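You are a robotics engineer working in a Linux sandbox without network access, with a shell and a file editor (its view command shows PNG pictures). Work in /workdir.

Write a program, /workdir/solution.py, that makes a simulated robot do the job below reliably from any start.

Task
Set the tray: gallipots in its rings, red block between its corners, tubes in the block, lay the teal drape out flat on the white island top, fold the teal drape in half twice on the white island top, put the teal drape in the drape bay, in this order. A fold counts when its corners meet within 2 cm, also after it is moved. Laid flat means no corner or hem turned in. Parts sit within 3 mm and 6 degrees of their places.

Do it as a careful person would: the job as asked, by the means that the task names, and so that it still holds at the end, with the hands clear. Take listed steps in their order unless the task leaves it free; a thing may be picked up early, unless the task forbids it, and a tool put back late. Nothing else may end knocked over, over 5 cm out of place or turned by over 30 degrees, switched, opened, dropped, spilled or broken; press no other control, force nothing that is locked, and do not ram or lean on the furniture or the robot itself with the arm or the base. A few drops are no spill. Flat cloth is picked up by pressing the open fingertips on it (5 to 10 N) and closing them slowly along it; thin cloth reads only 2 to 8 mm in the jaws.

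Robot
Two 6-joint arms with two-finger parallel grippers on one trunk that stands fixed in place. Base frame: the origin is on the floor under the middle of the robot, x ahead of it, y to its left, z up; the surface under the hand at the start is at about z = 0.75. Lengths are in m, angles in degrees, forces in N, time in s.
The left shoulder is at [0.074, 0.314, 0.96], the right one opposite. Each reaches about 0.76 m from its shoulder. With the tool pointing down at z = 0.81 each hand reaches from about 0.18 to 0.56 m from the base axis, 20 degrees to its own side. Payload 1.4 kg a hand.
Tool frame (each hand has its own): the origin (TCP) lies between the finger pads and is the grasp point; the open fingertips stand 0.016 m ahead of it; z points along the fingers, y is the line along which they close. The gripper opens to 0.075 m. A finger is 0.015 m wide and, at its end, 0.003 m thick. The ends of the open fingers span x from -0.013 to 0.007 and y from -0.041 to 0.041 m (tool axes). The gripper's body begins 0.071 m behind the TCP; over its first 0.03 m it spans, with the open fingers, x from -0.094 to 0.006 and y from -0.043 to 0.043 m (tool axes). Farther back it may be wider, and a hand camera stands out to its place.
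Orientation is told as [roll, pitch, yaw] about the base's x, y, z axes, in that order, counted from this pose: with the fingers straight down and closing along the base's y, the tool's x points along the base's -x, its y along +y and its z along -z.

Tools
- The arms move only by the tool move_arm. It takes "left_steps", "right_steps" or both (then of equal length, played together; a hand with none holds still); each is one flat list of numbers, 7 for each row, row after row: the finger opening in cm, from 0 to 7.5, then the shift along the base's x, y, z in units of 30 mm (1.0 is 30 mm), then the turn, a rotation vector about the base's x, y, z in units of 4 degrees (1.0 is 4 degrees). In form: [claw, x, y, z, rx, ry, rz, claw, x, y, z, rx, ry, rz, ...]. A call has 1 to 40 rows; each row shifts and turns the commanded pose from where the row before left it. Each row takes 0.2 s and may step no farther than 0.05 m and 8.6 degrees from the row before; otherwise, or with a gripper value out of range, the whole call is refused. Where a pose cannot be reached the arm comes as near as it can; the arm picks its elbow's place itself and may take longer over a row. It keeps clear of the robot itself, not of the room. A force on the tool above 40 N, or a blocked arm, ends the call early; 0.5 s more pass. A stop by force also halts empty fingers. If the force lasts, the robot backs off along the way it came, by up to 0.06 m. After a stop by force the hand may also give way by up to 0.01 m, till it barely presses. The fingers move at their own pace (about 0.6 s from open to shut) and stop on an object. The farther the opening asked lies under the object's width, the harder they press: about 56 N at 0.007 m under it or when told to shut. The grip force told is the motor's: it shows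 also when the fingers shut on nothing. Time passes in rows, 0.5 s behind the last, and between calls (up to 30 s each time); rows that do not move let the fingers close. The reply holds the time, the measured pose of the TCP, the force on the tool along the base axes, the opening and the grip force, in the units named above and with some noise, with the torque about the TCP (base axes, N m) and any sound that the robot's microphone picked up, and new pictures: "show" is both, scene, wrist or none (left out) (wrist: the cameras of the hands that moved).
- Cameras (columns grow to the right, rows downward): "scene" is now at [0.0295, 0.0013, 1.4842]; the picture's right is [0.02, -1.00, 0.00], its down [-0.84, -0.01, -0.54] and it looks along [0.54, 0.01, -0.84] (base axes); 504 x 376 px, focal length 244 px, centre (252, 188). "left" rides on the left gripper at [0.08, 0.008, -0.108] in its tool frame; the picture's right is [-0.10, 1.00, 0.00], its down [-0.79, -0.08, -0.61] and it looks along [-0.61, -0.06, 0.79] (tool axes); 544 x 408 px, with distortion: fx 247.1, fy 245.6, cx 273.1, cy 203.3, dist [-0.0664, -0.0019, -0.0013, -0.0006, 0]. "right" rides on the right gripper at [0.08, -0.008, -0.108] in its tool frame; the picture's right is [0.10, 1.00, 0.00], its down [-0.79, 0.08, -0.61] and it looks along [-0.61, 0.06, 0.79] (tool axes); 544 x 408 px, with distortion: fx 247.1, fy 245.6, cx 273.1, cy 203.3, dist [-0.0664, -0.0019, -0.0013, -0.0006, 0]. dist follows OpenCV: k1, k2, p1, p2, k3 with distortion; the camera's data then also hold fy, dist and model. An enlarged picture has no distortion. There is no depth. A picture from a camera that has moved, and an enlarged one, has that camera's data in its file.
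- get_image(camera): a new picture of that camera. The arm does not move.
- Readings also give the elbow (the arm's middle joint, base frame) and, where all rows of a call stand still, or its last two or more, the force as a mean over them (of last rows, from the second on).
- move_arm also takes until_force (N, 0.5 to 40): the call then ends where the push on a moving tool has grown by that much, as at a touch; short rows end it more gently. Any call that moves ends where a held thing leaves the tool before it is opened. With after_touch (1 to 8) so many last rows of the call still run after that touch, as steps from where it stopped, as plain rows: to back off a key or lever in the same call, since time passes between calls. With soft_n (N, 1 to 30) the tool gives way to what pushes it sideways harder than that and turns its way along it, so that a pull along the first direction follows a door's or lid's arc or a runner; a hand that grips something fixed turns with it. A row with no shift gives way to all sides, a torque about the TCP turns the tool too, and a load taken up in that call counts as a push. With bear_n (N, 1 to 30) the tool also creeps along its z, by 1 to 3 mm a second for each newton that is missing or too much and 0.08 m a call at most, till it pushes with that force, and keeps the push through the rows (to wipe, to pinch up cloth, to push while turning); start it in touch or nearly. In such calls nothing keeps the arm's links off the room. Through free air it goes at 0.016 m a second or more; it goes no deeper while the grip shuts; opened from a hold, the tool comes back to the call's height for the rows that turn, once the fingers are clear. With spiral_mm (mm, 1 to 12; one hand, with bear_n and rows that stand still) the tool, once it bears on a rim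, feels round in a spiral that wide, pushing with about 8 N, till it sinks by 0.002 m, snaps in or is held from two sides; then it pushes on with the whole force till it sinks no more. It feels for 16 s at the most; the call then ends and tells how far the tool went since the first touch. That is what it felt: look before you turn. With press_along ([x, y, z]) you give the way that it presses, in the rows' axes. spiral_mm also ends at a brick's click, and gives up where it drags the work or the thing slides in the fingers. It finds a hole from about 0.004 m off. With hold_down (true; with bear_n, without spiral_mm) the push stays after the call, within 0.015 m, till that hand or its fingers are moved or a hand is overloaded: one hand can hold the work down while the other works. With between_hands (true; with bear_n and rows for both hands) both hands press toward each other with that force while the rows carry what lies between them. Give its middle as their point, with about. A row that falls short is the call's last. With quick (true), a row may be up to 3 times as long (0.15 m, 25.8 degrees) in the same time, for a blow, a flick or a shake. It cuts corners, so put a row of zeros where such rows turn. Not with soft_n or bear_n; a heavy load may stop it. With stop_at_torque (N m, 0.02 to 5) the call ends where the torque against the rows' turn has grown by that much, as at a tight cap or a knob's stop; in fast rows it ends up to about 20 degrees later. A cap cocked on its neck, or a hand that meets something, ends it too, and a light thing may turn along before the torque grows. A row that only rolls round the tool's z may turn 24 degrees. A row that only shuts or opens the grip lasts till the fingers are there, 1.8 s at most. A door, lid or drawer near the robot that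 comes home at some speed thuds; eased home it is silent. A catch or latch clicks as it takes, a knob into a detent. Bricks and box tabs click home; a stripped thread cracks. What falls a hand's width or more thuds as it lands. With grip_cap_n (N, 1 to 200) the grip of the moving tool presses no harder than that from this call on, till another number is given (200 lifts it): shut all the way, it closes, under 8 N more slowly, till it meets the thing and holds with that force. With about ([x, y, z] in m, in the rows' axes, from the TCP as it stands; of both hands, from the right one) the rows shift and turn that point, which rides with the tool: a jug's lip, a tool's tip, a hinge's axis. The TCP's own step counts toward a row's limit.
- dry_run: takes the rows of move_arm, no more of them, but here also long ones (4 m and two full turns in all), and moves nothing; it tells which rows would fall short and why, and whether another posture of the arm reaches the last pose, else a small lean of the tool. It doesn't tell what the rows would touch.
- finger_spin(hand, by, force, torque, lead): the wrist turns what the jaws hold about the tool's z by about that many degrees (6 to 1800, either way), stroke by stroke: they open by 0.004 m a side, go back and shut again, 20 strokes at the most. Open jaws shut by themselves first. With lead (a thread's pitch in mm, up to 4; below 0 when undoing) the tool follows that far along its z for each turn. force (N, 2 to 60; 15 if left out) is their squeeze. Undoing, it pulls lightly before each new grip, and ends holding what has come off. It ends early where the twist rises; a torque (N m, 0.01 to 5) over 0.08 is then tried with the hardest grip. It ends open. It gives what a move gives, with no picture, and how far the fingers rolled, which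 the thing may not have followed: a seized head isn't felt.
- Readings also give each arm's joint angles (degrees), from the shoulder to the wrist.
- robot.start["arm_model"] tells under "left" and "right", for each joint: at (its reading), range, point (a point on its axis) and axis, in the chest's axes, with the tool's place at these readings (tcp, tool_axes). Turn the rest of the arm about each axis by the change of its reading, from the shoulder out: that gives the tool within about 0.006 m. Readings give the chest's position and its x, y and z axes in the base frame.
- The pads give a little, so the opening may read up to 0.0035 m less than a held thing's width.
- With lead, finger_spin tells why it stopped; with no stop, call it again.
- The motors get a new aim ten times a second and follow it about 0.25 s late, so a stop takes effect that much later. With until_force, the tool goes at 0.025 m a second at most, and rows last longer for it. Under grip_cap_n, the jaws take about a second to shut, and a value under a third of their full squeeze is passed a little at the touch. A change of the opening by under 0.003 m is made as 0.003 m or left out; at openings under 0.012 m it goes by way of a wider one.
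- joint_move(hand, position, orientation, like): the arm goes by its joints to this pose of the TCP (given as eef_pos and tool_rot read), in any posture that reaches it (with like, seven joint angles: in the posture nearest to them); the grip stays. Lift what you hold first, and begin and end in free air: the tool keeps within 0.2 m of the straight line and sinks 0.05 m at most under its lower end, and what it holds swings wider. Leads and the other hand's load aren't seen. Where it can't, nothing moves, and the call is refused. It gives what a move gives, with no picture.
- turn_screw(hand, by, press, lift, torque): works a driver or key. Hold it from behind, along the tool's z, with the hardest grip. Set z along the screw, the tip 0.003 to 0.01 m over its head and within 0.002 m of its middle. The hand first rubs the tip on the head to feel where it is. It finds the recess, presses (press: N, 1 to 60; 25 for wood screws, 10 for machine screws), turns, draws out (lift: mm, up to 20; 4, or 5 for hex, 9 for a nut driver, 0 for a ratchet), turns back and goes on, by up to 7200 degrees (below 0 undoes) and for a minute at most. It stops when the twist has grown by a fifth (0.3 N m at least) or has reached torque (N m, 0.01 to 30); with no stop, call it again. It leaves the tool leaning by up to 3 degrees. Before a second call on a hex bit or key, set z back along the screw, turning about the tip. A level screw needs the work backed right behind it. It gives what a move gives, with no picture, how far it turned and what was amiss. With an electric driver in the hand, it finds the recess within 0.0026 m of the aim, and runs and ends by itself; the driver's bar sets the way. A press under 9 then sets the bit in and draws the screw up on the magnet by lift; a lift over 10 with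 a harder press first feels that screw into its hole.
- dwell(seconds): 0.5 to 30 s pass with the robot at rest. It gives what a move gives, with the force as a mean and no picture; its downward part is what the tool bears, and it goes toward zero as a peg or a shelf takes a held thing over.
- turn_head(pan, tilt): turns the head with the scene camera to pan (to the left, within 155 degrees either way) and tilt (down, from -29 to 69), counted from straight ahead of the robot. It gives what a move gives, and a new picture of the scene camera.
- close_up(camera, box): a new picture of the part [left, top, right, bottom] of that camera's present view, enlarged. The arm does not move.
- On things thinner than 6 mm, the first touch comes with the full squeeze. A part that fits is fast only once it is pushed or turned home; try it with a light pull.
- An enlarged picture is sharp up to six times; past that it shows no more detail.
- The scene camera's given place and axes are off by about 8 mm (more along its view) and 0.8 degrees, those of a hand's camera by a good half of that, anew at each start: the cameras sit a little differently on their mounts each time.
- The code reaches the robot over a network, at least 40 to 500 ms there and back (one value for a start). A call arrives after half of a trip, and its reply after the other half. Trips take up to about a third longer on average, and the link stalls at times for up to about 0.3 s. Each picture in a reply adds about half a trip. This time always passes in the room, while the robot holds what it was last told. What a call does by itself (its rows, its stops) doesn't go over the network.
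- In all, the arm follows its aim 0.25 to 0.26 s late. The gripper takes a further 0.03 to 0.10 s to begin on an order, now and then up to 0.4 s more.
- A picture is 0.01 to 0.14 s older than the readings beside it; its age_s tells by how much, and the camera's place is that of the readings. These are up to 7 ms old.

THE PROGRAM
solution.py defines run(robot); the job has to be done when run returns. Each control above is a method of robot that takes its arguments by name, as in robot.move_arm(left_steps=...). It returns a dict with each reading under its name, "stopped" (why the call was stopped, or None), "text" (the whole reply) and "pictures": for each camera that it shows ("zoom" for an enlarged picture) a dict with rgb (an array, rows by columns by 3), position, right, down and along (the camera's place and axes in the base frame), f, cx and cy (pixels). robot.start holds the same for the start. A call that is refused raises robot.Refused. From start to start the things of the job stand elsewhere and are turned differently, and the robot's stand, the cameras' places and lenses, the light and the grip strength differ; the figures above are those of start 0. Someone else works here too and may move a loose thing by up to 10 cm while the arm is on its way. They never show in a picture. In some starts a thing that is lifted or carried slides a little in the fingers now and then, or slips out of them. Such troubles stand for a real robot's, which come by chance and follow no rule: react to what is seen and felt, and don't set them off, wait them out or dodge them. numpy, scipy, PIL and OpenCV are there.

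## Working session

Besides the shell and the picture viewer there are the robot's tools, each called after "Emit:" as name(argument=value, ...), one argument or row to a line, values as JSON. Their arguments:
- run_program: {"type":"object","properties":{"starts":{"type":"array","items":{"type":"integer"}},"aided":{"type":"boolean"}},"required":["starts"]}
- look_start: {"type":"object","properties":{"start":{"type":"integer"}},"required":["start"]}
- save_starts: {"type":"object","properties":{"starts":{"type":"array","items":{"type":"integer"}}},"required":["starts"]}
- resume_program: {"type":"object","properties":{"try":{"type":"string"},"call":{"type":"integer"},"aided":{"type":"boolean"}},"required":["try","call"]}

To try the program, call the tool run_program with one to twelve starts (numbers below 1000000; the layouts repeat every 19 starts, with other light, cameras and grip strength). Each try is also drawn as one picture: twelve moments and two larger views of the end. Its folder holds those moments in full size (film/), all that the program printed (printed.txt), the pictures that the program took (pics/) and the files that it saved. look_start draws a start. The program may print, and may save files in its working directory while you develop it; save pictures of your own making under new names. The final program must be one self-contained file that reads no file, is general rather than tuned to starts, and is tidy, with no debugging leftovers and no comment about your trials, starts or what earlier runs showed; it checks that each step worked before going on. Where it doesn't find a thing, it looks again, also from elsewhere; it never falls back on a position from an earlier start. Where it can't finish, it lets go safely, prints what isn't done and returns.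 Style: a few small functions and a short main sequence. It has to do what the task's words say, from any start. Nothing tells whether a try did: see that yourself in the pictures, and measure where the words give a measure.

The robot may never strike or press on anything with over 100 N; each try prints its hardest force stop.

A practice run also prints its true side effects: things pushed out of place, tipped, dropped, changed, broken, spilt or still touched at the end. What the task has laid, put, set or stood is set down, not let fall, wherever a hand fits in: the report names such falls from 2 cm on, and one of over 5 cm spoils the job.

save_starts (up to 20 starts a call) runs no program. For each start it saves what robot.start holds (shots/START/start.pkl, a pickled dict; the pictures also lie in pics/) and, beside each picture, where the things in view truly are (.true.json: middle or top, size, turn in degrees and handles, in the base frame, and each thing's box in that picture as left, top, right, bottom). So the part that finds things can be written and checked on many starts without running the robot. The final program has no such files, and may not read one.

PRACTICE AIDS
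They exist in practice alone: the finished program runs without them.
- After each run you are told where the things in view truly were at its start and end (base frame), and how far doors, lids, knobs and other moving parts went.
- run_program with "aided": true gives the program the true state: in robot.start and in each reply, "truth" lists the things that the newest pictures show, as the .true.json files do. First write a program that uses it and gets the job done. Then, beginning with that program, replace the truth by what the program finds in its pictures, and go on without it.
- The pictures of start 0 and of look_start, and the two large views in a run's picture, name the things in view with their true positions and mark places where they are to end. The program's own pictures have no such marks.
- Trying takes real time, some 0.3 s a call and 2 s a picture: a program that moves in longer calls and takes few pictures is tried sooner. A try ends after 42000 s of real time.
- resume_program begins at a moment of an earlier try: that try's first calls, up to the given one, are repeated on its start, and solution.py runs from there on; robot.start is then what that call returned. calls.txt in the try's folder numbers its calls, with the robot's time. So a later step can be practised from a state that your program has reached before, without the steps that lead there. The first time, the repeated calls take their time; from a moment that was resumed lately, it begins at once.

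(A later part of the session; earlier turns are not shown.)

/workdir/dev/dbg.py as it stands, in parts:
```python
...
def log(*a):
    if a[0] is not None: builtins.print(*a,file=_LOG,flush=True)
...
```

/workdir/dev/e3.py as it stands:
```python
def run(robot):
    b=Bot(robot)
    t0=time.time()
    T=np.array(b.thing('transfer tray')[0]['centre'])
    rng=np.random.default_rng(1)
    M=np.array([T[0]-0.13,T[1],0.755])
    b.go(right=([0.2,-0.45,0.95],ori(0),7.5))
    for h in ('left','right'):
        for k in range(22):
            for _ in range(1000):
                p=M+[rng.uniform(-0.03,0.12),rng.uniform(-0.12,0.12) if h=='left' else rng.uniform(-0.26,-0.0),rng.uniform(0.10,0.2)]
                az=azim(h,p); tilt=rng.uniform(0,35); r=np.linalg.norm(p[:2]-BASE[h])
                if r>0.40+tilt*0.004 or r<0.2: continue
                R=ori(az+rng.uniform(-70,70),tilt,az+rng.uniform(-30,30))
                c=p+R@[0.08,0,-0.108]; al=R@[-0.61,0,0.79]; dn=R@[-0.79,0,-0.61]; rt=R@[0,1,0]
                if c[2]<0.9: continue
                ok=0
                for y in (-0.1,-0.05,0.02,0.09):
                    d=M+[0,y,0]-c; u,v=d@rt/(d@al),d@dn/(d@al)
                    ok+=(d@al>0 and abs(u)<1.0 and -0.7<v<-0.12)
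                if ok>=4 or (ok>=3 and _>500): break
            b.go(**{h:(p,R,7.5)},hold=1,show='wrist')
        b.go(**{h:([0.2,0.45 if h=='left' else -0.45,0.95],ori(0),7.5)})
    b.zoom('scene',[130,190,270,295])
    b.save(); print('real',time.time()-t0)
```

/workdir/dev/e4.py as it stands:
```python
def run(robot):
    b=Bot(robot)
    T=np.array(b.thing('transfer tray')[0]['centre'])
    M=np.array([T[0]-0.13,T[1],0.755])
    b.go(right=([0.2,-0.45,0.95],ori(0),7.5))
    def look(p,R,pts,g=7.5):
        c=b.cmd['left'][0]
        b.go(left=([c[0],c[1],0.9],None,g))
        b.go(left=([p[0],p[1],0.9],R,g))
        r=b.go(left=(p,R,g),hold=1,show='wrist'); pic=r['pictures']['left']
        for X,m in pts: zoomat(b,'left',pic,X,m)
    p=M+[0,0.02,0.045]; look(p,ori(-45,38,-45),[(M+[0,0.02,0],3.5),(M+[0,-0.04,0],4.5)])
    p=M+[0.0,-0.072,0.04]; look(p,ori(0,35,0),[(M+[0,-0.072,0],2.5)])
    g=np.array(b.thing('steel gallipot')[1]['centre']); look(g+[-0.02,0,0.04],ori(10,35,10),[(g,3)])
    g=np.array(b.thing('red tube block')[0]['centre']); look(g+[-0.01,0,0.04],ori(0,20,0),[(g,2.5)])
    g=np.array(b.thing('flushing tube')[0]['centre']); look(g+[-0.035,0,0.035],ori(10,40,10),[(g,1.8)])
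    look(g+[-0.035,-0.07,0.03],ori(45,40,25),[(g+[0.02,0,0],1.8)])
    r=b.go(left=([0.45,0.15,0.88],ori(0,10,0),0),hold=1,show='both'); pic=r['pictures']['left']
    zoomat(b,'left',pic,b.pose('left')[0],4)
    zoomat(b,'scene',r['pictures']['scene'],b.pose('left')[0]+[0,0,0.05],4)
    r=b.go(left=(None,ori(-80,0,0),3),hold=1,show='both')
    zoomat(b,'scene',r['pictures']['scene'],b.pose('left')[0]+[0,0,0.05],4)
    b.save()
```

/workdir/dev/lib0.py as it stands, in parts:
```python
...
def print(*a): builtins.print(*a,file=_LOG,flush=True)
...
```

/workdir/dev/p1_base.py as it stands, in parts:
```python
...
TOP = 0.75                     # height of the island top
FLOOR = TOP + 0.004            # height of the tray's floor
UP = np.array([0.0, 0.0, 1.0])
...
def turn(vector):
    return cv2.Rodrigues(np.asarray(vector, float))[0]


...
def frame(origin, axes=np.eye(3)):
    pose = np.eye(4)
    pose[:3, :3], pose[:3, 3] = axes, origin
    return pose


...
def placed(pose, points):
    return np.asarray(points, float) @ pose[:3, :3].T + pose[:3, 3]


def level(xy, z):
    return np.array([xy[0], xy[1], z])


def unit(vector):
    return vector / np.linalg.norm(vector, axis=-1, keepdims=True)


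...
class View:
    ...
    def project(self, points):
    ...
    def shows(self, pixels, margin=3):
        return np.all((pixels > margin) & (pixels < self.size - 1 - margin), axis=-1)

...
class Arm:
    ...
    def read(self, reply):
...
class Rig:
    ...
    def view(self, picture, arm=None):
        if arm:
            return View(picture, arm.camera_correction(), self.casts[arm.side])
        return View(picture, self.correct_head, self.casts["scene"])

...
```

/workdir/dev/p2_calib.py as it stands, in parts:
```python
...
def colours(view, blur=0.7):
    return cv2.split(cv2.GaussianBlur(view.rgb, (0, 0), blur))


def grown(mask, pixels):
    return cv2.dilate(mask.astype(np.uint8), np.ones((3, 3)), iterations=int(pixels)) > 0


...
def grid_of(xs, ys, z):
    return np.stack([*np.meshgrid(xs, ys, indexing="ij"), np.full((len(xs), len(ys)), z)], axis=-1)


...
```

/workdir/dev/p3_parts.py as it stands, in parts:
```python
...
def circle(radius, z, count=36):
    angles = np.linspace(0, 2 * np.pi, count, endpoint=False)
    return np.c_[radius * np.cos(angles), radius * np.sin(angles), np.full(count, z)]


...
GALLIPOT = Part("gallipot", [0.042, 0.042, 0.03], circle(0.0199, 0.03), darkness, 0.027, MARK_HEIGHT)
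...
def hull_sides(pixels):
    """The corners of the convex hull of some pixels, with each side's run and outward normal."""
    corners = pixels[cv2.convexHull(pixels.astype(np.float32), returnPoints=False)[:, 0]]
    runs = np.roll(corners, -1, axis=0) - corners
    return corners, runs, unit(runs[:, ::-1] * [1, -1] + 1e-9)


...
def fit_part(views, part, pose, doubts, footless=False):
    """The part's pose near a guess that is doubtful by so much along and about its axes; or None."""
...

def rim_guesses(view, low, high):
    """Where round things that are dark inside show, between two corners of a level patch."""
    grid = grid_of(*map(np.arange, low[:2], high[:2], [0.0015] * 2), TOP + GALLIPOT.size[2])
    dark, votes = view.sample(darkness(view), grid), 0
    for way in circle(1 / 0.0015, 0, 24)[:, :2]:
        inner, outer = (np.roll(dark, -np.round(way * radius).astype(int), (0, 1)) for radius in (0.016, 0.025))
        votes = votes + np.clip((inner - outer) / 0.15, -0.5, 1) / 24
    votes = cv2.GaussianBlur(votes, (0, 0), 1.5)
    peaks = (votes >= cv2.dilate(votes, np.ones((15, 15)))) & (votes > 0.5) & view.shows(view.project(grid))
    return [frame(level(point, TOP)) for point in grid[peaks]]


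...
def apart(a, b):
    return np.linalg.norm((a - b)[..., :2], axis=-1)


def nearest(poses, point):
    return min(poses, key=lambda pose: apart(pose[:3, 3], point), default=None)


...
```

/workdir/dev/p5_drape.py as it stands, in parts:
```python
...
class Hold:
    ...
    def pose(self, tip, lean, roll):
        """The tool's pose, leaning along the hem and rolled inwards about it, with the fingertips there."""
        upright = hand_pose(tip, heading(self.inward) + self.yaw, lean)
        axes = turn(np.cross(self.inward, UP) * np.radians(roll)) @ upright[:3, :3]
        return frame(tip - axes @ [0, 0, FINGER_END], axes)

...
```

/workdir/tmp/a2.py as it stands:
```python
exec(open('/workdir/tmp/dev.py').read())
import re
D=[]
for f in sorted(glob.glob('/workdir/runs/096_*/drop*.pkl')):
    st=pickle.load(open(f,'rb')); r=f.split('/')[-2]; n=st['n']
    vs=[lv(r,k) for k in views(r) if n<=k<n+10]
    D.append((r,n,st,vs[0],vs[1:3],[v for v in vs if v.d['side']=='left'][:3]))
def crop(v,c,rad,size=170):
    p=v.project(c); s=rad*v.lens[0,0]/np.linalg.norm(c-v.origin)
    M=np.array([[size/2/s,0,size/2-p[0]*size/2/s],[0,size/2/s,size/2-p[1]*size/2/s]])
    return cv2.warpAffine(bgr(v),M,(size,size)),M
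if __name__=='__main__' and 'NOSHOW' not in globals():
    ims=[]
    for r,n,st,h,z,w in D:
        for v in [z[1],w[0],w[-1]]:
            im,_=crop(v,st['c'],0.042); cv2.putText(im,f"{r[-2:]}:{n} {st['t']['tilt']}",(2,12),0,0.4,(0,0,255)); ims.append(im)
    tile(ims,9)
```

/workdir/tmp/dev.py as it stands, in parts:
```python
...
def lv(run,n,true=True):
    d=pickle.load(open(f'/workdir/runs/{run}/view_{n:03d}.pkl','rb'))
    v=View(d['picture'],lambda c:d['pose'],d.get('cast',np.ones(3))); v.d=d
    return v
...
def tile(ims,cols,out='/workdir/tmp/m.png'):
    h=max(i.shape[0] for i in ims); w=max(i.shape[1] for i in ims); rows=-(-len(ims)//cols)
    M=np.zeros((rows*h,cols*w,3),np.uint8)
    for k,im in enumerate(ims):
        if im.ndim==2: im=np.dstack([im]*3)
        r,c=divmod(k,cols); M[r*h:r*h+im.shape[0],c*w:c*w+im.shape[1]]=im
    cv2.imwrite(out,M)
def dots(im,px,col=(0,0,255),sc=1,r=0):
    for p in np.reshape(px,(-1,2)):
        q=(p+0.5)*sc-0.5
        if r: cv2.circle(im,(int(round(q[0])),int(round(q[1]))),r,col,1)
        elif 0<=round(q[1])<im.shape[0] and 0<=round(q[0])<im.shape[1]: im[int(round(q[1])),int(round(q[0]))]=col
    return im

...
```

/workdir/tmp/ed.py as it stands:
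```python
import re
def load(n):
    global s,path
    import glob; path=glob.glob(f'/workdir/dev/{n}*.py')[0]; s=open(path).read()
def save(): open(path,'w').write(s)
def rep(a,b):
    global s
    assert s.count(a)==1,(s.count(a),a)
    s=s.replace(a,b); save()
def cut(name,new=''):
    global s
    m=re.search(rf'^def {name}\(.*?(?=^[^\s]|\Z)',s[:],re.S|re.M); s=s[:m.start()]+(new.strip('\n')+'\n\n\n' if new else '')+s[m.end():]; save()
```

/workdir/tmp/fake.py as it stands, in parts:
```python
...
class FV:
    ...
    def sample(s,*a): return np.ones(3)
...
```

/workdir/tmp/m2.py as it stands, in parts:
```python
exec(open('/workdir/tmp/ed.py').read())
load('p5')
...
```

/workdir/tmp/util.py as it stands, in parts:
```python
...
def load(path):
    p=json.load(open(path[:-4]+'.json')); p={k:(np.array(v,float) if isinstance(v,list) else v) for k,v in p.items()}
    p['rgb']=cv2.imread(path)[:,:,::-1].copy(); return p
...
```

```bash
cd /workdir && python3 -c "
import pickle,glob
for f in sorted(glob.glob('runs/096_*/drop*.pkl'))[:30]:
    st=pickle.load(open(f,'rb')); print(f,list(st)[4:])
"
```

```text
runs/096_start20/drop47.pkl ['n', 'tray', 'c', 't']
runs/096_start20/drops.pkl ['n', 'tray']
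runs/096_start21/drop45.pkl ['n', 'tray', 'c', 't']
runs/096_start21/drops.pkl ['n', 'tray']
runs/096_start23/drop35.pkl ['n', 'tray', 'c', 't']
runs/096_start23/drop59.pkl ['n', 'tray', 'c', 't']
runs/096_start23/drops.pkl ['n', 'tray']
runs/096_start26/drop37.pkl ['n', 'tray', 'c', 't']
runs/096_start26/drop61.pkl ['n', 'tray', 'c', 't']
runs/096_start26/drops.pkl ['n', 'tray']
runs/096_start28/drop36.pkl ['n', 'tray', 'c', 't']
runs/096_start28/drop60.pkl ['n', 'tray', 'c', 't']
runs/096_start28/drops.pkl ['n', 'tray']
runs/096_start29/drop35.pkl ['n', 'tray', 'c', 't']
runs/096_start29/drop59.pkl ['n', 'tray', 'c', 't']
runs/096_start29/drops.pkl ['n', 'tray']
runs/096_start30/drop35.pkl ['n', 'tray', 'c', 't']
runs/096_start30/drop59.pkl ['n', 'tray', 'c', 't']
runs/096_start30/drops.pkl ['n', 'tray']
runs/096_start33/drop35.pkl ['n', 'tray', 'c', 't']
runs/096_start33/drop59.pkl ['n', 'tray', 'c', 't']
runs/096_start33/drops.pkl ['n', 'tray']
runs/096_start35/drop36.pkl ['n', 'tray', 'c', 't']
runs/096_start35/drop60.pkl ['n', 'tray', 'c', 't']
runs/096_start35/drops.pkl ['n', 'tray']
runs/096_start36/drop36.pkl ['n', 'tray', 'c', 't']
runs/096_start36/drop59.pkl ['n', 'tray', 'c', 't']
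runs/096_start36/drops.pkl ['n', 'tray']
```

```bash
cd /workdir && sed -i 's/drop\*.pkl/drop[0-9]*.pkl/' tmp/a2.py && python3 tmp/a2.py
```

```text
(no output)
```

View /workdir/tmp/m.png

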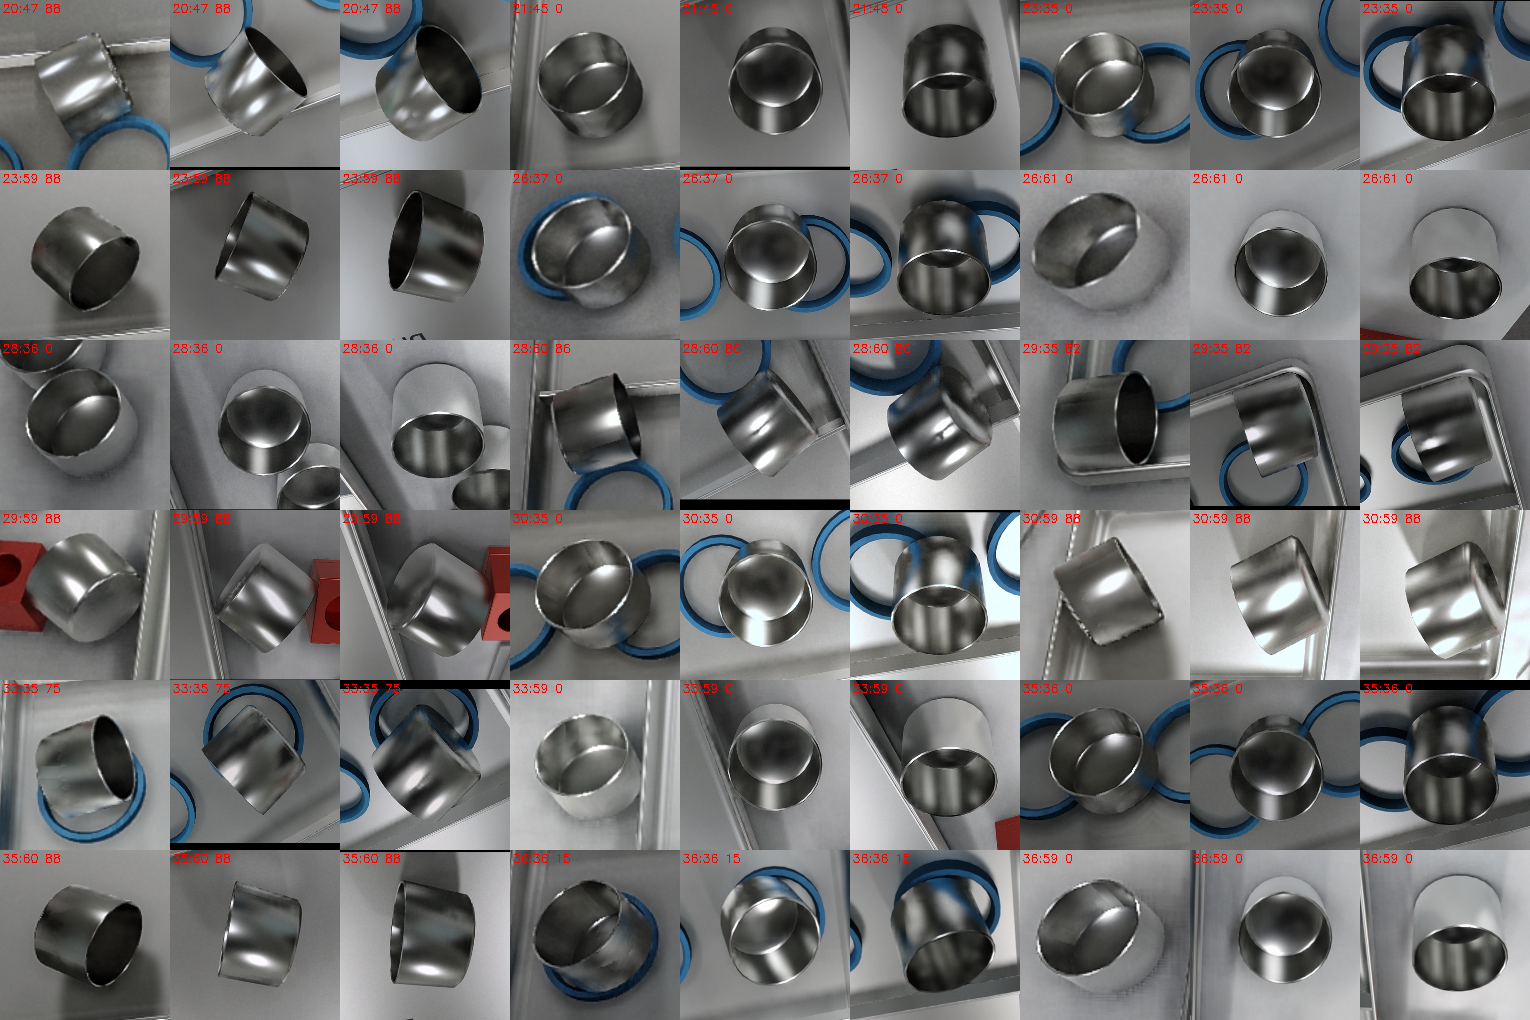

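```bash
cd /workdir && cat > tmp/a3.py <<'EOF'
NOSHOW=1
exec(open('/workdir/tmp/a2.py').read())
import time
CUP=np.vstack([circle(0.0199,0.015),circle(0.0188,-0.012),circle(0.016,-0.015)])
ATT=[np.eye(3)]+[turn(UP*np.radians(yaw))@turn([0,np.radians(86),0]) for yaw in range(0,360,10)]
def edge_field(view,c=0.3,blur=1.0):
    red,green,blue=colours(view)
    shade=np.log(red+20); x,y=cv2.Sobel(shade,-1,1,0),cv2.Sobel(shade,-1,0,1)
    grey=~grown(np.abs(blue-red)>0.3*(blue+red+20),2)
    return cv2.GaussianBlur(np.dstack([x*x-y*y,2*x*y])*(grey/(x*x+y*y+c*c))[...,None].astype(np.float32),(0,0),blur)
def outline_of(view,pose):
    px=view.project(placed(pose,CUP))
    loops=[px]+[px[:36]]*bool((view.origin-placed(pose,UP*0.015))@pose[:3,2]>0)
    P=[];N=[]
    for l in loops:
        corners,runs,normals=hull_sides(l)
        ends=np.r_[0,np.cumsum(np.linalg.norm(runs,axis=1))]
        places=np.interp(np.linspace(0,ends[-1],40,endpoint=False),ends,np.arange(len(ends))); side=places.astype(int)
        P.append(corners[side]+runs[side]*(places%1)[:,None]); N.append(normals[side])
    return np.vstack(P),np.vstack(N)
def scores(view,field,mid,radius,step):
    grid=grid_of(*[m+np.arange(-radius,radius,step) for m in mid[:2]],mid[2]).reshape(-1,3)
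    shifts=view.project(grid)-view.project(mid); out=[]
    for ax in ATT:
        P,N=outline_of(view,frame(mid,ax)); w=np.c_[N[:,0]**2-N[:,1]**2,2*N[:,0]*N[:,1]]
        s=np.einsum('ijk,jk->i',sample(field,shifts[:,None]+P),w.astype(np.float32))/len(P)
        out.append((s.max(),grid[s.argmax()]))
    return out
if 'NOSHOW2' not in globals():
  ims=[]
  for r,n,st,h,z,w in D:
    line=f"{r[-2:]}:{n} tilt {st['t']['tilt']}"; tot=0
    for v in [z[1],w[0],w[-1]]:
        S=scores(v,edge_field(v,0.15,1.0*v.lens[0,0]/np.linalg.norm(v.origin-st['c'])/1700),level(st['c'],FLOOR+0.018),0.02,0.0008); s=np.array([x[0] for x in S]); k=s.argmax(); tot=tot+s
        line+=f" | {k} {s[k]:.2f} up {s[0]:.2f} opp {s[1+(k+17)%36]:.2f}"
        im,M=crop(v,st['c'],0.042); P,_=outline_of(v,frame(S[k][1],ATT[k])); dots(im,P@M[:,:2].T+M[:,2],(0,0,255),r=1); ims.append(im)
    print(line,'=>',tot.argmax())
  tile(ims,9)
EOF
time python3 tmp/a3.py
```

```text
20:47 tilt 88 | 13 0.45 up 0.24 opp 0.33 | 12 0.35 up 0.16 opp 0.25 | 12 0.34 up 0.20 opp 0.31 => 12
21:45 tilt 0 | 0 0.58 up 0.58 opp 0.29 | 0 0.53 up 0.53 opp 0.31 | 0 0.49 up 0.49 opp 0.30 => 0
23:35 tilt 0 | 0 0.43 up 0.43 opp 0.22 | 0 0.44 up 0.44 opp 0.22 | 0 0.49 up 0.49 opp 0.23 => 0
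23:59 tilt 88 | 24 0.56 up 0.46 opp 0.51 | 6 0.31 up 0.18 opp 0.25 | 23 0.31 up 0.25 opp 0.28 => 24
26:37 tilt 0 | 0 0.58 up 0.58 opp 0.31 | 0 0.44 up 0.44 opp 0.27 | 0 0.51 up 0.51 opp 0.29 => 0
26:61 tilt 0 | 0 0.64 up 0.64 opp 0.29 | 0 0.64 up 0.64 opp 0.25 | 0 0.54 up 0.54 opp 0.23 => 0
28:36 tilt 0 | 0 0.70 up 0.70 opp 0.31 | 0 0.58 up 0.58 opp 0.25 | 0 0.43 up 0.43 opp 0.29 => 0
28:60 tilt 86 | 29 0.49 up 0.34 opp 0.37 | 10 0.31 up 0.17 opp 0.29 | 27 0.24 up 0.19 opp 0.17 => 29
29:35 tilt 82 | 28 0.44 up 0.32 opp 0.39 | 10 0.52 up 0.33 opp 0.49 | 10 0.46 up 0.33 opp 0.46 => 28
29:59 tilt 88 | 24 0.38 up 0.26 opp 0.32 | 27 0.44 up 0.26 opp 0.17 | 27 0.34 up 0.19 opp 0.24 => 27
30:35 tilt 0 | 0 0.60 up 0.60 opp 0.26 | 0 0.47 up 0.47 opp 0.25 | 0 0.48 up 0.48 opp 0.22 => 0
30:59 tilt 88 | 31 0.65 up 0.45 opp 0.58 | 1 0.38 up 0.29 opp 0.30 | 30 0.30 up 0.29 opp 0.28 => 31
33:35 tilt 75 | 10 0.44 up 0.35 opp 0.22 | 29 0.30 up 0.18 opp 0.22 | 36 0.24 up 0.19 opp 0.17 => 1
33:59 tilt 0 | 0 0.58 up 0.58 opp 0.26 | 0 0.56 up 0.56 opp 0.32 | 0 0.32 up 0.32 opp 0.28 => 0
35:36 tilt 0 | 0 0.55 up 0.55 opp 0.23 | 0 0.48 up 0.48 opp 0.19 | 0 0.54 up 0.54 opp 0.22 => 0
35:60 tilt 88 | 25 0.58 up 0.32 opp 0.41 | 7 0.47 up 0.20 opp 0.37 | 25 0.43 up 0.24 opp 0.31 => 25
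36:36 tilt 15 | 6 0.42 up 0.40 opp 0.32 | 4 0.44 up 0.42 opp 0.28 | 1 0.35 up 0.25 opp 0.24 => 0
36:59 tilt 0 | 0 0.68 up 0.68 opp 0.29 | 0 0.58 up 0.58 opp 0.28 | 0 0.43 up 0.43 opp 0.28 => 0
real	0m4.750s
user	0m5.324s
sys	0m0.490s
```

View /workdir/tmp/m.png

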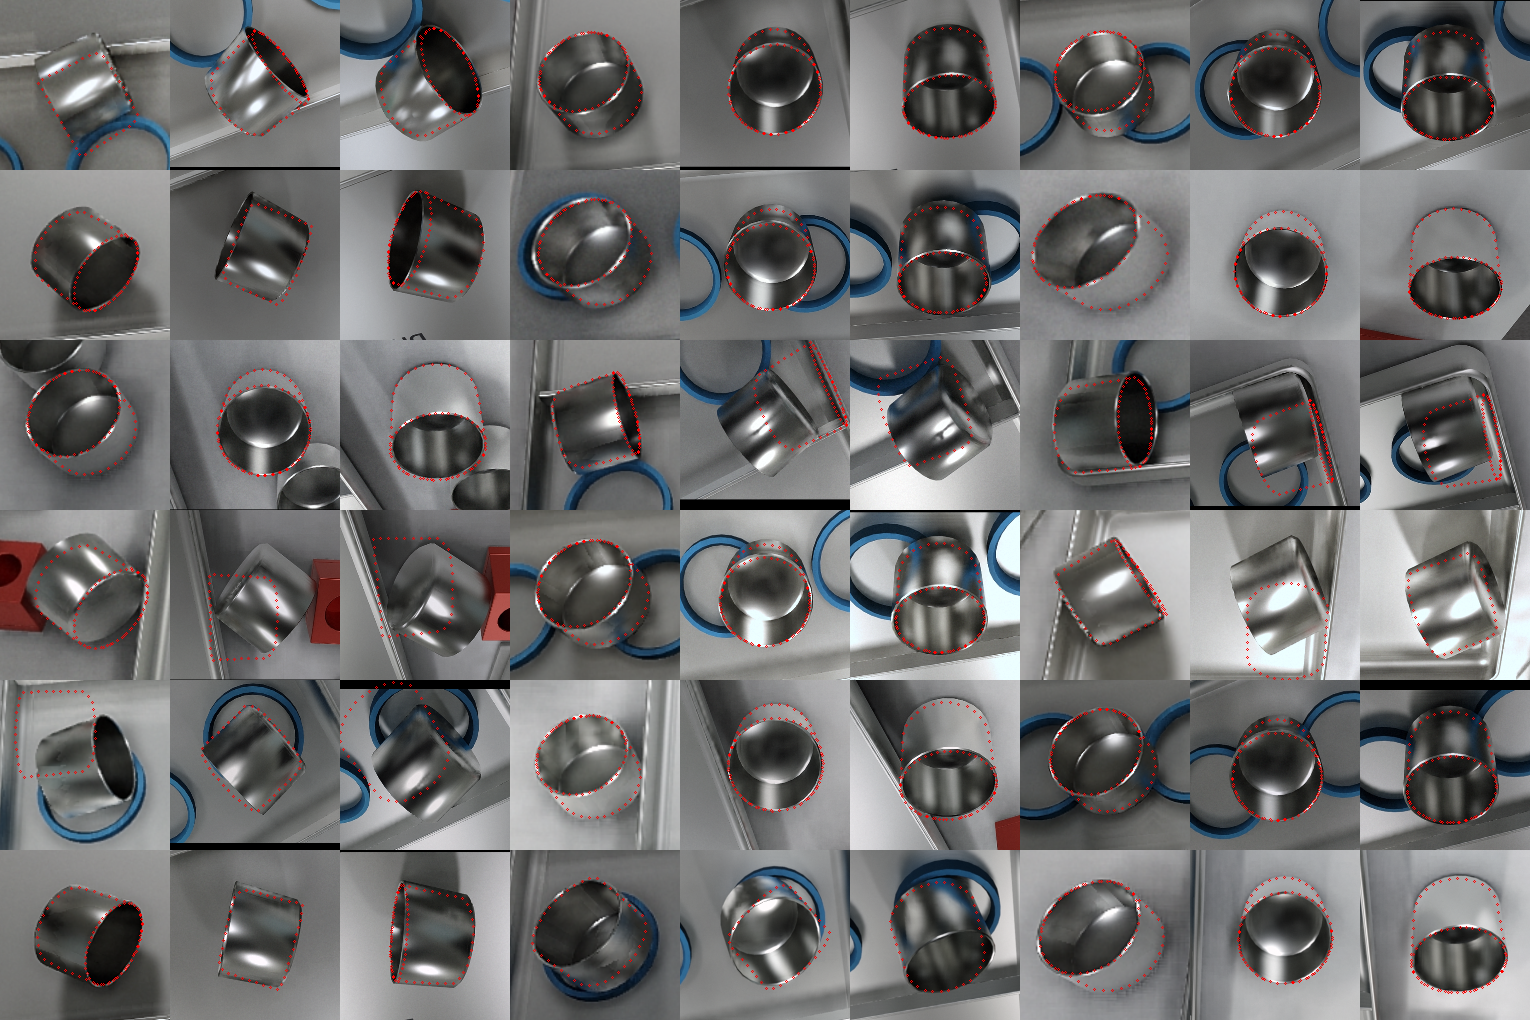

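```bash
cd /workdir && cat > tmp/a4.py <<'EOF'
NOSHOW=1
exec(open('/workdir/tmp/a2.py').read())
import time
CUP=np.vstack([circle(0.0202,0.015),circle(0.0185,-0.0125),circle(0.016,-0.015)])
ATT=[np.eye(3)]+[turn(UP*np.radians(yaw))@turn([0,np.radians(83),0]) for yaw in range(0,360,10)]
def edge_field(view,blur,c=0.12):
    red,green,blue=colours(view)
    shade=np.log(red+20); x,y=cv2.Sobel(shade,-1,1,0),cv2.Sobel(shade,-1,0,1)
    grey=~grown(np.abs(blue-red)>0.3*(blue+red+20),2)
    return cv2.GaussianBlur(np.dstack([x*x-y*y,2*x*y])*(grey/(x*x+y*y+c*c))[...,None].astype(np.float32),(0,0),blur)
def outline_of(view,pose):
    px=view.project(placed(pose,CUP))
    loops=[px,px[:36] if (view.origin-placed(pose,UP*0.015))@pose[:3,2]>0 else px]
    P=[];N=[]
    for l in loops:
        corners,runs,normals=hull_sides(l)
        ends=np.r_[0,np.cumsum(np.linalg.norm(runs,axis=1))]
        places=np.interp(np.linspace(0,ends[-1],40,endpoint=False),ends,np.arange(len(ends))); side=places.astype(int)
        P.append(corners[side]+runs[side]*(places%1)[:,None]); N.append(normals[side])
    return np.vstack(P),np.vstack(N)
def smap(view,field,pose,grid):
    P,N=outline_of(view,pose); w=np.c_[N[:,0]**2-N[:,1]**2,2*N[:,0]*N[:,1]].astype(np.float32)
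    s=np.einsum('ijk,jk->ij',sample(field,(view.project(grid)-view.project(pose[:3,3]))[:,None]+P),w)
    s=s.reshape(len(grid),-1,5).mean(2)
    return s.mean(1)-K*s.std(1)
K=0.6
def scores(view,field,mid,radius,step,hs=(0,)):
    out=[]; sight=unit(view.origin-mid)
    for ax in ATT:
        o=[]
        for h in hs:
            m=mid+sight*h; grid=grid_of(*[q+np.arange(-radius,radius,step) for q in m[:2]],m[2]).reshape(-1,3)
            s=smap(view,field,frame(m,ax),grid); o.append((s.max(),grid[s.argmax()],h))
        out.append(max(o,key=lambda x:x[0]))
    return out
if 'NOSHOW2' not in globals():
  ims=[]
  for r,n,st,h,z,w in D:
    line=f"{r[-2:]}:{n} tilt {st['t']['tilt']}"; tot=0
    for v in [z[1],*w]:
        S=scores(v,edge_field(v,0.0007*v.lens[0,0]/np.linalg.norm(v.origin-st['c'])),level(st['c'],FLOOR+0.018),0.02,0.0008,(0,) if v is z[1] else (-0.01,0,0.01,0.02)); s=np.array([x[0] for x in S]); k=s.argmax(); tot=tot+s
        line+=f" | {k} {s[k]:.2f} u{s[0]:.2f} o{s[1+(k+17)%36]:.2f} {S[k][2]*100:.0f}"
        if st['t']['tilt']>10:
            im,M=crop(v,st['c'],0.042); P,_=outline_of(v,frame(S[k][1],ATT[k])); dots(im,P@M[:,:2].T+M[:,2],(0,0,255),r=1); ims.append(im)
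    print(line.replace('0.','.'),'=>',tot.argmax())
  tile(ims,8)
EOF
time python3 tmp/a4.py
```

```text
20:47 tilt 88 | 13 .25 u.13 o.12 0 | 3 .20 u.11 o.16 0 | 2 .27 u.13 o.10 -1 | 30 .24 u.14 o.19 1 => 12
21:45 tilt 0 | 0 .49 u.49 o.14 0 | 0 .44 u.44 o.22 1 | 0 .41 u.41 o.07 0 | 0 .50 u.50 o.09 1 => 0
23:35 tilt 0 | 0 .32 u.32 o.08 0 | 0 .38 u.38 o.20 1 | 0 .32 u.32 o.11 1 | 0 .39 u.39 o.13 0 => 0
23:59 tilt 88 | 6 .34 u.27 o.30 0 | 33 .27 u.14 o.15 -1 | 23 .30 u.15 o.09 0 | 5 .20 u.15 o.11 1 => 6
26:37 tilt 0 | 0 .52 u.52 o.14 0 | 0 .41 u.41 o.21 1 | 30 .33 u.31 o.17 -1 | 0 .39 u.39 o.19 0 => 0
26:61 tilt 0 | 0 .55 u.55 o.18 0 | 0 .48 u.48 o.18 0 | 0 .45 u.45 o.14 0 | 0 .42 u.42 o.11 0 => 0
28:36 tilt 0 | 0 .62 u.62 o.15 0 | 0 .45 u.45 o.17 0 | 0 .48 u.48 o.09 0 | 36 .44 u.39 o.10 1 => 0
28:60 tilt 86 | 12 .33 u.25 o.23 0 | 29 .22 u.10 o.08 1 | 1 .33 u.15 o.19 -1 | 29 .21 u.12 o.09 1 => 2
29:35 tilt 82 | 28 .51 u.17 o.17 0 | 28 .35 u.28 o.32 0 | 28 .38 u.22 o.14 -1 | 19 .35 u.27 o.31 1 => 28
29:59 tilt 88 | 23 .22 u.13 o.18 0 | 28 .36 u.14 o.06 2 | 23 .25 u.13 o.13 0 | 5 .22 u.13 o.09 1 => 6
30:35 tilt 0 | 0 .49 u.49 o.07 0 | 0 .40 u.40 o.20 1 | 0 .35 u.35 o.09 0 | 0 .39 u.39 o.15 0 => 0
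30:59 tilt 88 | 13 .46 u.32 o.33 0 | 10 .36 u.19 o.05 2 | 23 .28 u.16 o.13 -1 | 10 .31 u.19 o.10 0 => 31
33:35 tilt 75 | 9 .29 u.22 o.08 0 | 29 .28 u.12 o.06 0 | 20 .37 u.20 o.31 -1 | 1 .17 u.12 o.12 -1 => 29
33:59 tilt 0 | 0 .50 u.50 o.13 0 | 0 .44 u.44 o.25 0 | 0 .45 u.45 o.07 0 | 0 .41 u.41 o.11 1 => 0
35:36 tilt 0 | 0 .42 u.42 o.08 0 | 0 .35 u.35 o.17 0 | 0 .37 u.37 o.10 0 | 0 .43 u.43 o.09 0 => 0
35:60 tilt 88 | 6 .32 u.23 o.19 0 | 7 .35 u.10 o.12 0 | 25 .23 u.13 o.05 -1 | 8 .28 u.15 o.11 -1 => 7
36:36 tilt 15 | 11 .28 u.23 o.10 0 | 10 .32 u.32 o.24 2 | 0 .29 u.29 o.13 0 | 27 .27 u.16 o.20 -1 => 0
36:59 tilt 0 | 0 .59 u.59 o.14 0 | 0 .47 u.47 o.21 0 | 0 .48 u.48 o.17 0 | 0 .51 u.51 o.14 1 => 0
real	0m36.857s
user	0m40.057s
sys	0m1.658s
```

View /workdir/tmp/m.png

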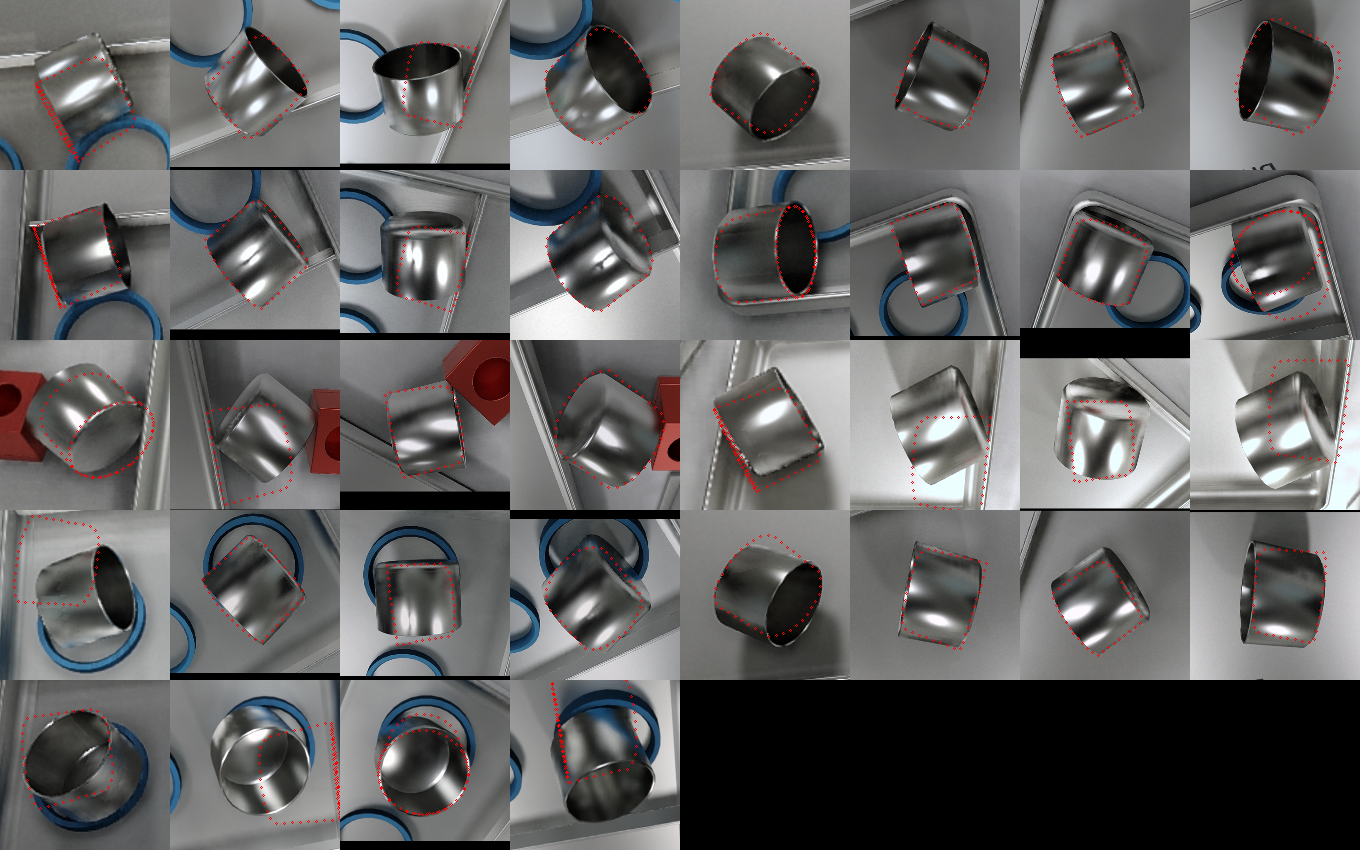

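```bash
cd /workdir && cat > tmp/a5.py <<'EOF'
exec(open('/workdir/tmp/dev.py').read())
import re,time
def log(*a): pass
def quality(*a): pass
SV=[]
for f in sorted(glob.glob('/workdir/runs/09[56]_*/log.txt')):
    r=f.split('/')[-2]; T=open(f).read()
    ns=[int(m) for m in re.findall(r'#(\d+) close_up[^\n]*\nNOTE survey',T)]+[int(m) for m in re.findall(r'survey (\d+) ',T)]
    ds=[p for p in glob.glob(f'/workdir/runs/{r}/*.pkl') if 'view_' not in p]
    for n in ns:
        v=lv(r,n)
        if ds: tray=pickle.load(open(ds[0],'rb'))['tray']
        else: continue
        SV.append((r,n,v,tray))
def edge_field(view,blur,c):
    red,green,blue=colours(view,0.5)
    shade=np.log(red+20); x,y=cv2.Sobel(shade,-1,1,0),cv2.Sobel(shade,-1,0,1)
    grey=~grown(np.abs(blue-red)>0.3*(blue+red+20),1)
    return cv2.GaussianBlur(np.dstack([x*x-y*y,2*x*y])*(grey/(x*x+y*y+c*c))[...,None].astype(np.float32),(0,0),blur)
def rims(view,low,high,c,bl,K):
    grid=grid_of(*map(np.arange,low[:2],high[:2],[0.001]*2),TOP+0.033)
    red,_,blue=(view.sample(x,grid) for x in colours(view,max(0.5,0.0004*view.lens[0,0]/np.linalg.norm(view.origin-low))))
    shade=np.log(red+20); slope=cv2.Sobel(shade,-1,0,1)+1j*cv2.Sobel(shade,-1,1,0)
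    edges=slope**2/(np.abs(slope)**2+c*c)*~grown(np.abs(blue-red)>0.3*(blue+red+20),2)
    votes=np.array([cv2.GaussianBlur(np.roll((edges/complex(*way)**2).real,-np.round(way*20).astype(int),(0,1)),(0,0),bl) for way in circle(1,0,32)[:,:2]])
    return grid,votes.mean(0)-K*votes.std(0)
if 'NOSHOW' not in globals():
  print(len(SV))
  for c,bl,K in ((0.3,1.2,0.5),(0.5,1.2,0.5),(0.5,1.5,0.0),(0.2,1.5,0.5)):
    good=[];bad=[];t0=time.time()
    for r,n,v,tray in SV:
        T=v.d['truth']; off=tray[:3,3]-level(np.array(T['transfer tray'][0]['centre'])+[-0.1277,-0.0012,0],FLOOR)
        grid,s=rims(v,tray[:3,3]-[0.13,0.15,0],tray[:3,3]+[0.48,0.3,0],c,bl,K); s=s*v.shows(v.project(grid))
        rest=np.ones(s.shape,bool)
        for t in T['steel gallipot']:
            d=apart(grid,np.array(t['centre'])+off); rest&=d>0.035
            if t['tilt']<25 and (d<0.012).any(): good.append((round(float(s[d<0.012].max()),2),r[1:3]+r[-2:],n,t['tilt']))
        bad.append((round(float(s[rest].max()),2),r[1:3]+r[-2:],n,*((grid[rest][s[rest].argmax()]-tray[:3,3])[:2]*1000).round().astype(int).tolist()))
    print(c,bl,K,(time.time()-t0)/len(SV),'median',np.median([g[0] for g in good]),'\n low',sorted(good)[:8],'\n false',sorted(bad)[::-1][:4])
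EOF
time python3 tmp/a5.py
```

```text
87
0.3 1.2 0.5 0.12918138778072663 median 0.33 
 low [(0.18, '9535', 92, 10), (0.2, '9626', 61, 0), (0.21, '9530', 127, 10), (0.22, '9521', 109, 10), (0.22, '9533', 151, 10), (0.23, '9521', 121, 10), (0.23, '9530', 87, 10), (0.23, '9530', 125, 10)] 
 false [(0.23, '9623', 59, 68, 99), (0.2, '9630', 59, 199, 90), (0.17, '9530', 23, -20, 5), (0.16, '9620', 47, -11, 5)]
0.5 1.2 0.5 0.12674695047838935 median 0.29 
 low [(0.17, '9535', 92, 10), (0.18, '9521', 109, 10), (0.18, '9521', 121, 10), (0.18, '9530', 127, 10), (0.18, '9533', 151, 10), (0.18, '9626', 61, 0), (0.19, '9521', 115, 10), (0.19, '9533', 91, 10)] 
 false [(0.18, '9623', 59, 68, 99), (0.13, '9630', 59, 200, 92), (0.12, '9534', 151, 26, -102), (0.11, '9635', 60, 264, -109)]
0.5 1.5 0.0 0.12894109747875696 median 0.37 
 low [(0.25, '9533', 151, 10), (0.26, '9533', 91, 10), (0.26, '9533', 119, 10), (0.27, '9521', 109, 10), (0.27, '9521', 121, 10), (0.28, '9521', 97, 10), (0.28, '9521', 115, 10), (0.28, '9535', 92, 10)] 
 false [(0.29, '9623', 59, 67, 99), (0.27, '9635', 60, 265, -109), (0.27, '9635', 36, 265, -109), (0.27, '9530', 103, 264, -109)]
0.2 1.5 0.5 0.1344400137320332 median 0.32 
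 low [(0.19, '9535', 92, 10), (0.2, '9626', 61, 0), (0.21, '9530', 127, 10), (0.23, '9533', 151, 10), (0.23, '9536', 103, 0), (0.23, '9626', 37, 0), (0.24, '9530', 107, 0), (0.24, '9530', 125, 10)] 
 false [(0.26, '9630', 59, 200, 90), (0.25, '9623', 59, 68, 99), (0.24, '9530', 23, -20, 5), (0.22, '9536', 68, -22, 75)]
real	0m45.766s
user	0m37.494s
sys	0m9.321s
```

```bash
cd /workdir && python3 - <<'EOF'
exec(open('tmp/ed.py').read())
load('p3')
cut('rim_guesses','''
def rim_votes(view, grid):
    """How well a gallipot's rim shows round each point of a millimetre grid."""
    blur = max(0.5, 0.0004 * view.lens[0, 0] / np.linalg.norm(view.origin - grid[0, 0]))
    red, _, blue = (view.sample(colour, grid) for colour in colours(view, blur))
    slope = cv2.Sobel(np.log(red + 20), -1, 0, 1) + 1j * cv2.Sobel(np.log(red + 20), -1, 1, 0)
    edges = slope ** 2 / (np.abs(slope) ** 2 + 0.25) * ~grown(np.abs(blue - red) > 0.3 * (blue + red + 20), 2)
    votes = [cv2.GaussianBlur(np.roll((edges / complex(*way) ** 2).real, -np.round(way * 20).astype(int), (0, 1)), (0, 0), 1.2)
             for way in circle(1, 0, 32)[:, :2]]
    return (np.mean(votes, 0) - np.std(votes, 0) / 2) * view.shows(view.project(grid))


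def rim_guesses(view, low, high, play=0):
    """Where gallipots stand between two corners of a level patch, so much higher or lower; the clearest first."""
    grid = grid_of(*map(np.arange, low[:2], high[:2], [0.001] * 2), FLOOR + GALLIPOT.size[2])
    sight, found, poses = unit(view.origin - grid.mean((0, 1))), [], []
    for depth in np.arange(-play, play + 0.001, 0.01):
        votes = rim_votes(view, grid + sight * depth)
        peaks = (votes >= cv2.dilate(votes, np.ones((31, 31)))) & (votes > 0.15)
        found += zip(-votes[peaks], (grid[peaks] + sight * depth - UP * GALLIPOT.size[2]).tolist())
    for _, point in sorted(found):
        poses += [frame(point)] * all(apart(pose[:3, 3], point) > 0.035 for pose in poses)
    return poses
''')
EOF
cat > tmp/a6.py <<'EOF'
NOSHOW=1
exec(open('/workdir/tmp/a2.py').read())
def log(*a): pass
Q=[]
def quality(s): Q[:]=np.round(s)
for r,n,st,h,z,w in D:
    if st['t']['tilt']>25: continue
    line=f"{r[-2:]}:{n} z{st['c'][2]*1000:.0f}"
    for v in w:
        c=st['c']-UP*0.015; g=rim_guesses(v,c-0.06,c+0.06,0.02)
        f=g and fit_part([v],GALLIPOT,g[0],[0.01,0.01,0.01,1e-3,1e-3,1e-3])
        line+=f" | {len(g)} {((g[0][:3,3]-c)*1000).round() if g else ''} {None if f is None or not len(f) else ((f[:3,3]-g[0][:3,3])*1000).round()} {int(Q[0])}"
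    print(line)
o=[]
for f in sorted(glob.glob('/workdir/runs/09[56]_*/log.txt')):
    r=f.split('/')[-2]
    for n,p in re.findall(r'NOTE see gallipot (\d+) \[[-\d]*\] \[([-\d. ]*)\]',open(f).read()):
        v=lv(r,int(n)); c=np.array(p.split(),float)/1000; g=rim_guesses(v,c-0.06,c+0.06,0.02)
        if not g: print('none',r,n); continue
        g=nearest(g,c); o.append((g[:3,3]-c)*1000)
        if np.abs(o[-1]).max()>9: print(r,n,o[-1].round(),c)
print(len(o),np.mean(o,0),np.std(o,0))
EOF
time python3 tmp/a6.py
```

```text
21:45 z769 | 1 [-1.  5.  0.] [-1. -0.  0.] 59 | 1 [-2.  2.  0.] [ 0.  0. -1.] 39 | 1 [1. 6. 0.] [-3. -0.  2.] 53
23:35 z775 | 1 [ 1.  0. -6.] [-2.  0.  6.] 39 | 1 [ -3.   1. -24.] [  0.  -6. -15.] 12 | 1 [-0.  1.  1.] [-2.  1.  2.] 49
26:37 z775 | 1 [-1.  3.  3.] [ 1. -1. -2.] 52 | 1 [  2. -10. -15.] [-2.  9. 15.] 25 | 3 [3. 3. 1.] [-3.  0.  2.] 54
26:61 z765 | 1 [1. 3. 4.] [-2.  0.  4.] 41 | 1 [2. 2. 4.] [-2.  1.  4.] 32 | 1 [0. 5. 4.] [-2. -1.  3.] 49
28:36 z765 | 1 [ 2.  3. -5.] [-3.  1.  5.] 32 | 1 [-2.  5.  4.] [-0. -1. -2.] 42 | 2 [-5.  6.  4.] [ 4. -1. -3.] 54
30:35 z775 | 1 [ 1.  0. -6.] [-3.  0.  6.] 52 | 1 [-2. -2.  3.] [ 0. -1. -4.] 38 | 1 [1. 1. 1.] [-3.  0.  2.] 50
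33:59 z765 | 1 [-5.  6.  4.] [ 1. -0. -2.] 27 | 1 [-4.  5.  4.] [ 0. -2. -4.] 33 | 1 [-6.  7.  4.] [ 1. -0. -0.] 44
35:36 z775 | 1 [ 3. -1. -6.] [-2.  1.  6.] 47 | 1 [ 0. -5. -6.] [-1.  3.  7.] 9 | 1 [1. 1. 1.] [-1.  0.  0.] 46
36:36 z773 | 1 [ 1.  4. -4.] [ 2.  1. -9.] 11 | 1 [-3.  3.  5.] None -8 | 2 [ 26.  -2. -17.] None -8
36:59 z765 | 1 [-5.  3.  4.] [ 1.  0. -3.] 39 | 1 [-5.  2.  4.] [ 1.  0. -2.] 37 | 1 [-5.  5.  4.] [ 0. -0.  0.] 55
095_start30 91 [13.  0. 20.] [0.2993 0.3209 0.7245]
095_start30 93 [15.  1. 19.] [0.2983 0.3224 0.7269]
095_start30 97 [19.  1. 15.] [0.2965 0.3226 0.7231]
095_start30 109 [13.  0. 20.] [0.2989 0.3208 0.7253]
095_start30 113 [15.  0. 18.] [0.2978 0.3208 0.7276]
095_start30 117 [19.  1. 15.] [0.2964 0.322  0.7229]
144 [-0.2044 -0.2521  2.6515] [3.7333 0.8107 4.3839]
real	0m9.112s
user	0m9.049s
sys	0m0.224s
```

```bash
cd /workdir && cat > tmp/a7.py <<'EOF'
exec(open('/workdir/tmp/dev.py').read())
import re
for r in ('095_start30','095_start21'):
    T=open(f'/workdir/runs/{r}/log.txt').read().split('DUMP part1')[0]
    print(r,re.findall(r'NOTE (see|place)\D*(\d+)',T)[:14])
EOF
python3 tmp/a7.py; cat tmp/vm.py
```

```text
095_start30 [('see', '25'), ('see', '27'), ('see', '29'), ('place', '33'), ('place', '40'), ('place', '49'), ('see', '56'), ('see', '58'), ('see', '60'), ('place', '64'), ('place', '74'), ('place', '80'), ('see', '91'), ('see', '93')]
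095_start21 [('see', '25'), ('see', '27'), ('see', '29'), ('place', '33'), ('place', '38'), ('place', '46'), ('see', '53'), ('see', '55'), ('see', '57'), ('place', '61'), ('place', '72'), ('place', '76'), ('place', '83'), ('place', '92')]
# vm.py cols scale run:n run:n ... (n may be 'z' for all scene zooms after call 24, 'last')
exec(open('/workdir/tmp/dev.py').read())
cols,sc=int(sys.argv[1]),float(sys.argv[2]); ims=[]
for a in sys.argv[3:]:
    run,ns=a.split(':'); run=glob.glob(f'/workdir/runs/{run.replace("_","_start")}')[0].split('/')[-1]
    for n in ns.split(','):
        V=views(run)
        if n=='z': L=[k for k in V if k>24 and lv(run,k).d['side'] is None and lv(run,k).lens[0,0]>300]
        elif n=='w': L=[k for k in V if k>24 and lv(run,k).d['side']]
        elif n[0]=='-': L=[V[int(n)]]
        else: L=[int(n)]
        for k in L:
            im=cv2.resize(bgr(lv(run,k)),None,fx=sc,fy=sc,interpolation=cv2.INTER_AREA); cv2.putText(im,f'{a.split(":")[0]}#{k}',(3,12),0,0.42,(0,0,255)); ims.append(im)
tile(ims,cols)
```

```bash
cd /workdir && python3 tmp/vm.py 3 0.9 095_30:64,74,80,91,93 095_21:46
```

```text
(no output)
```

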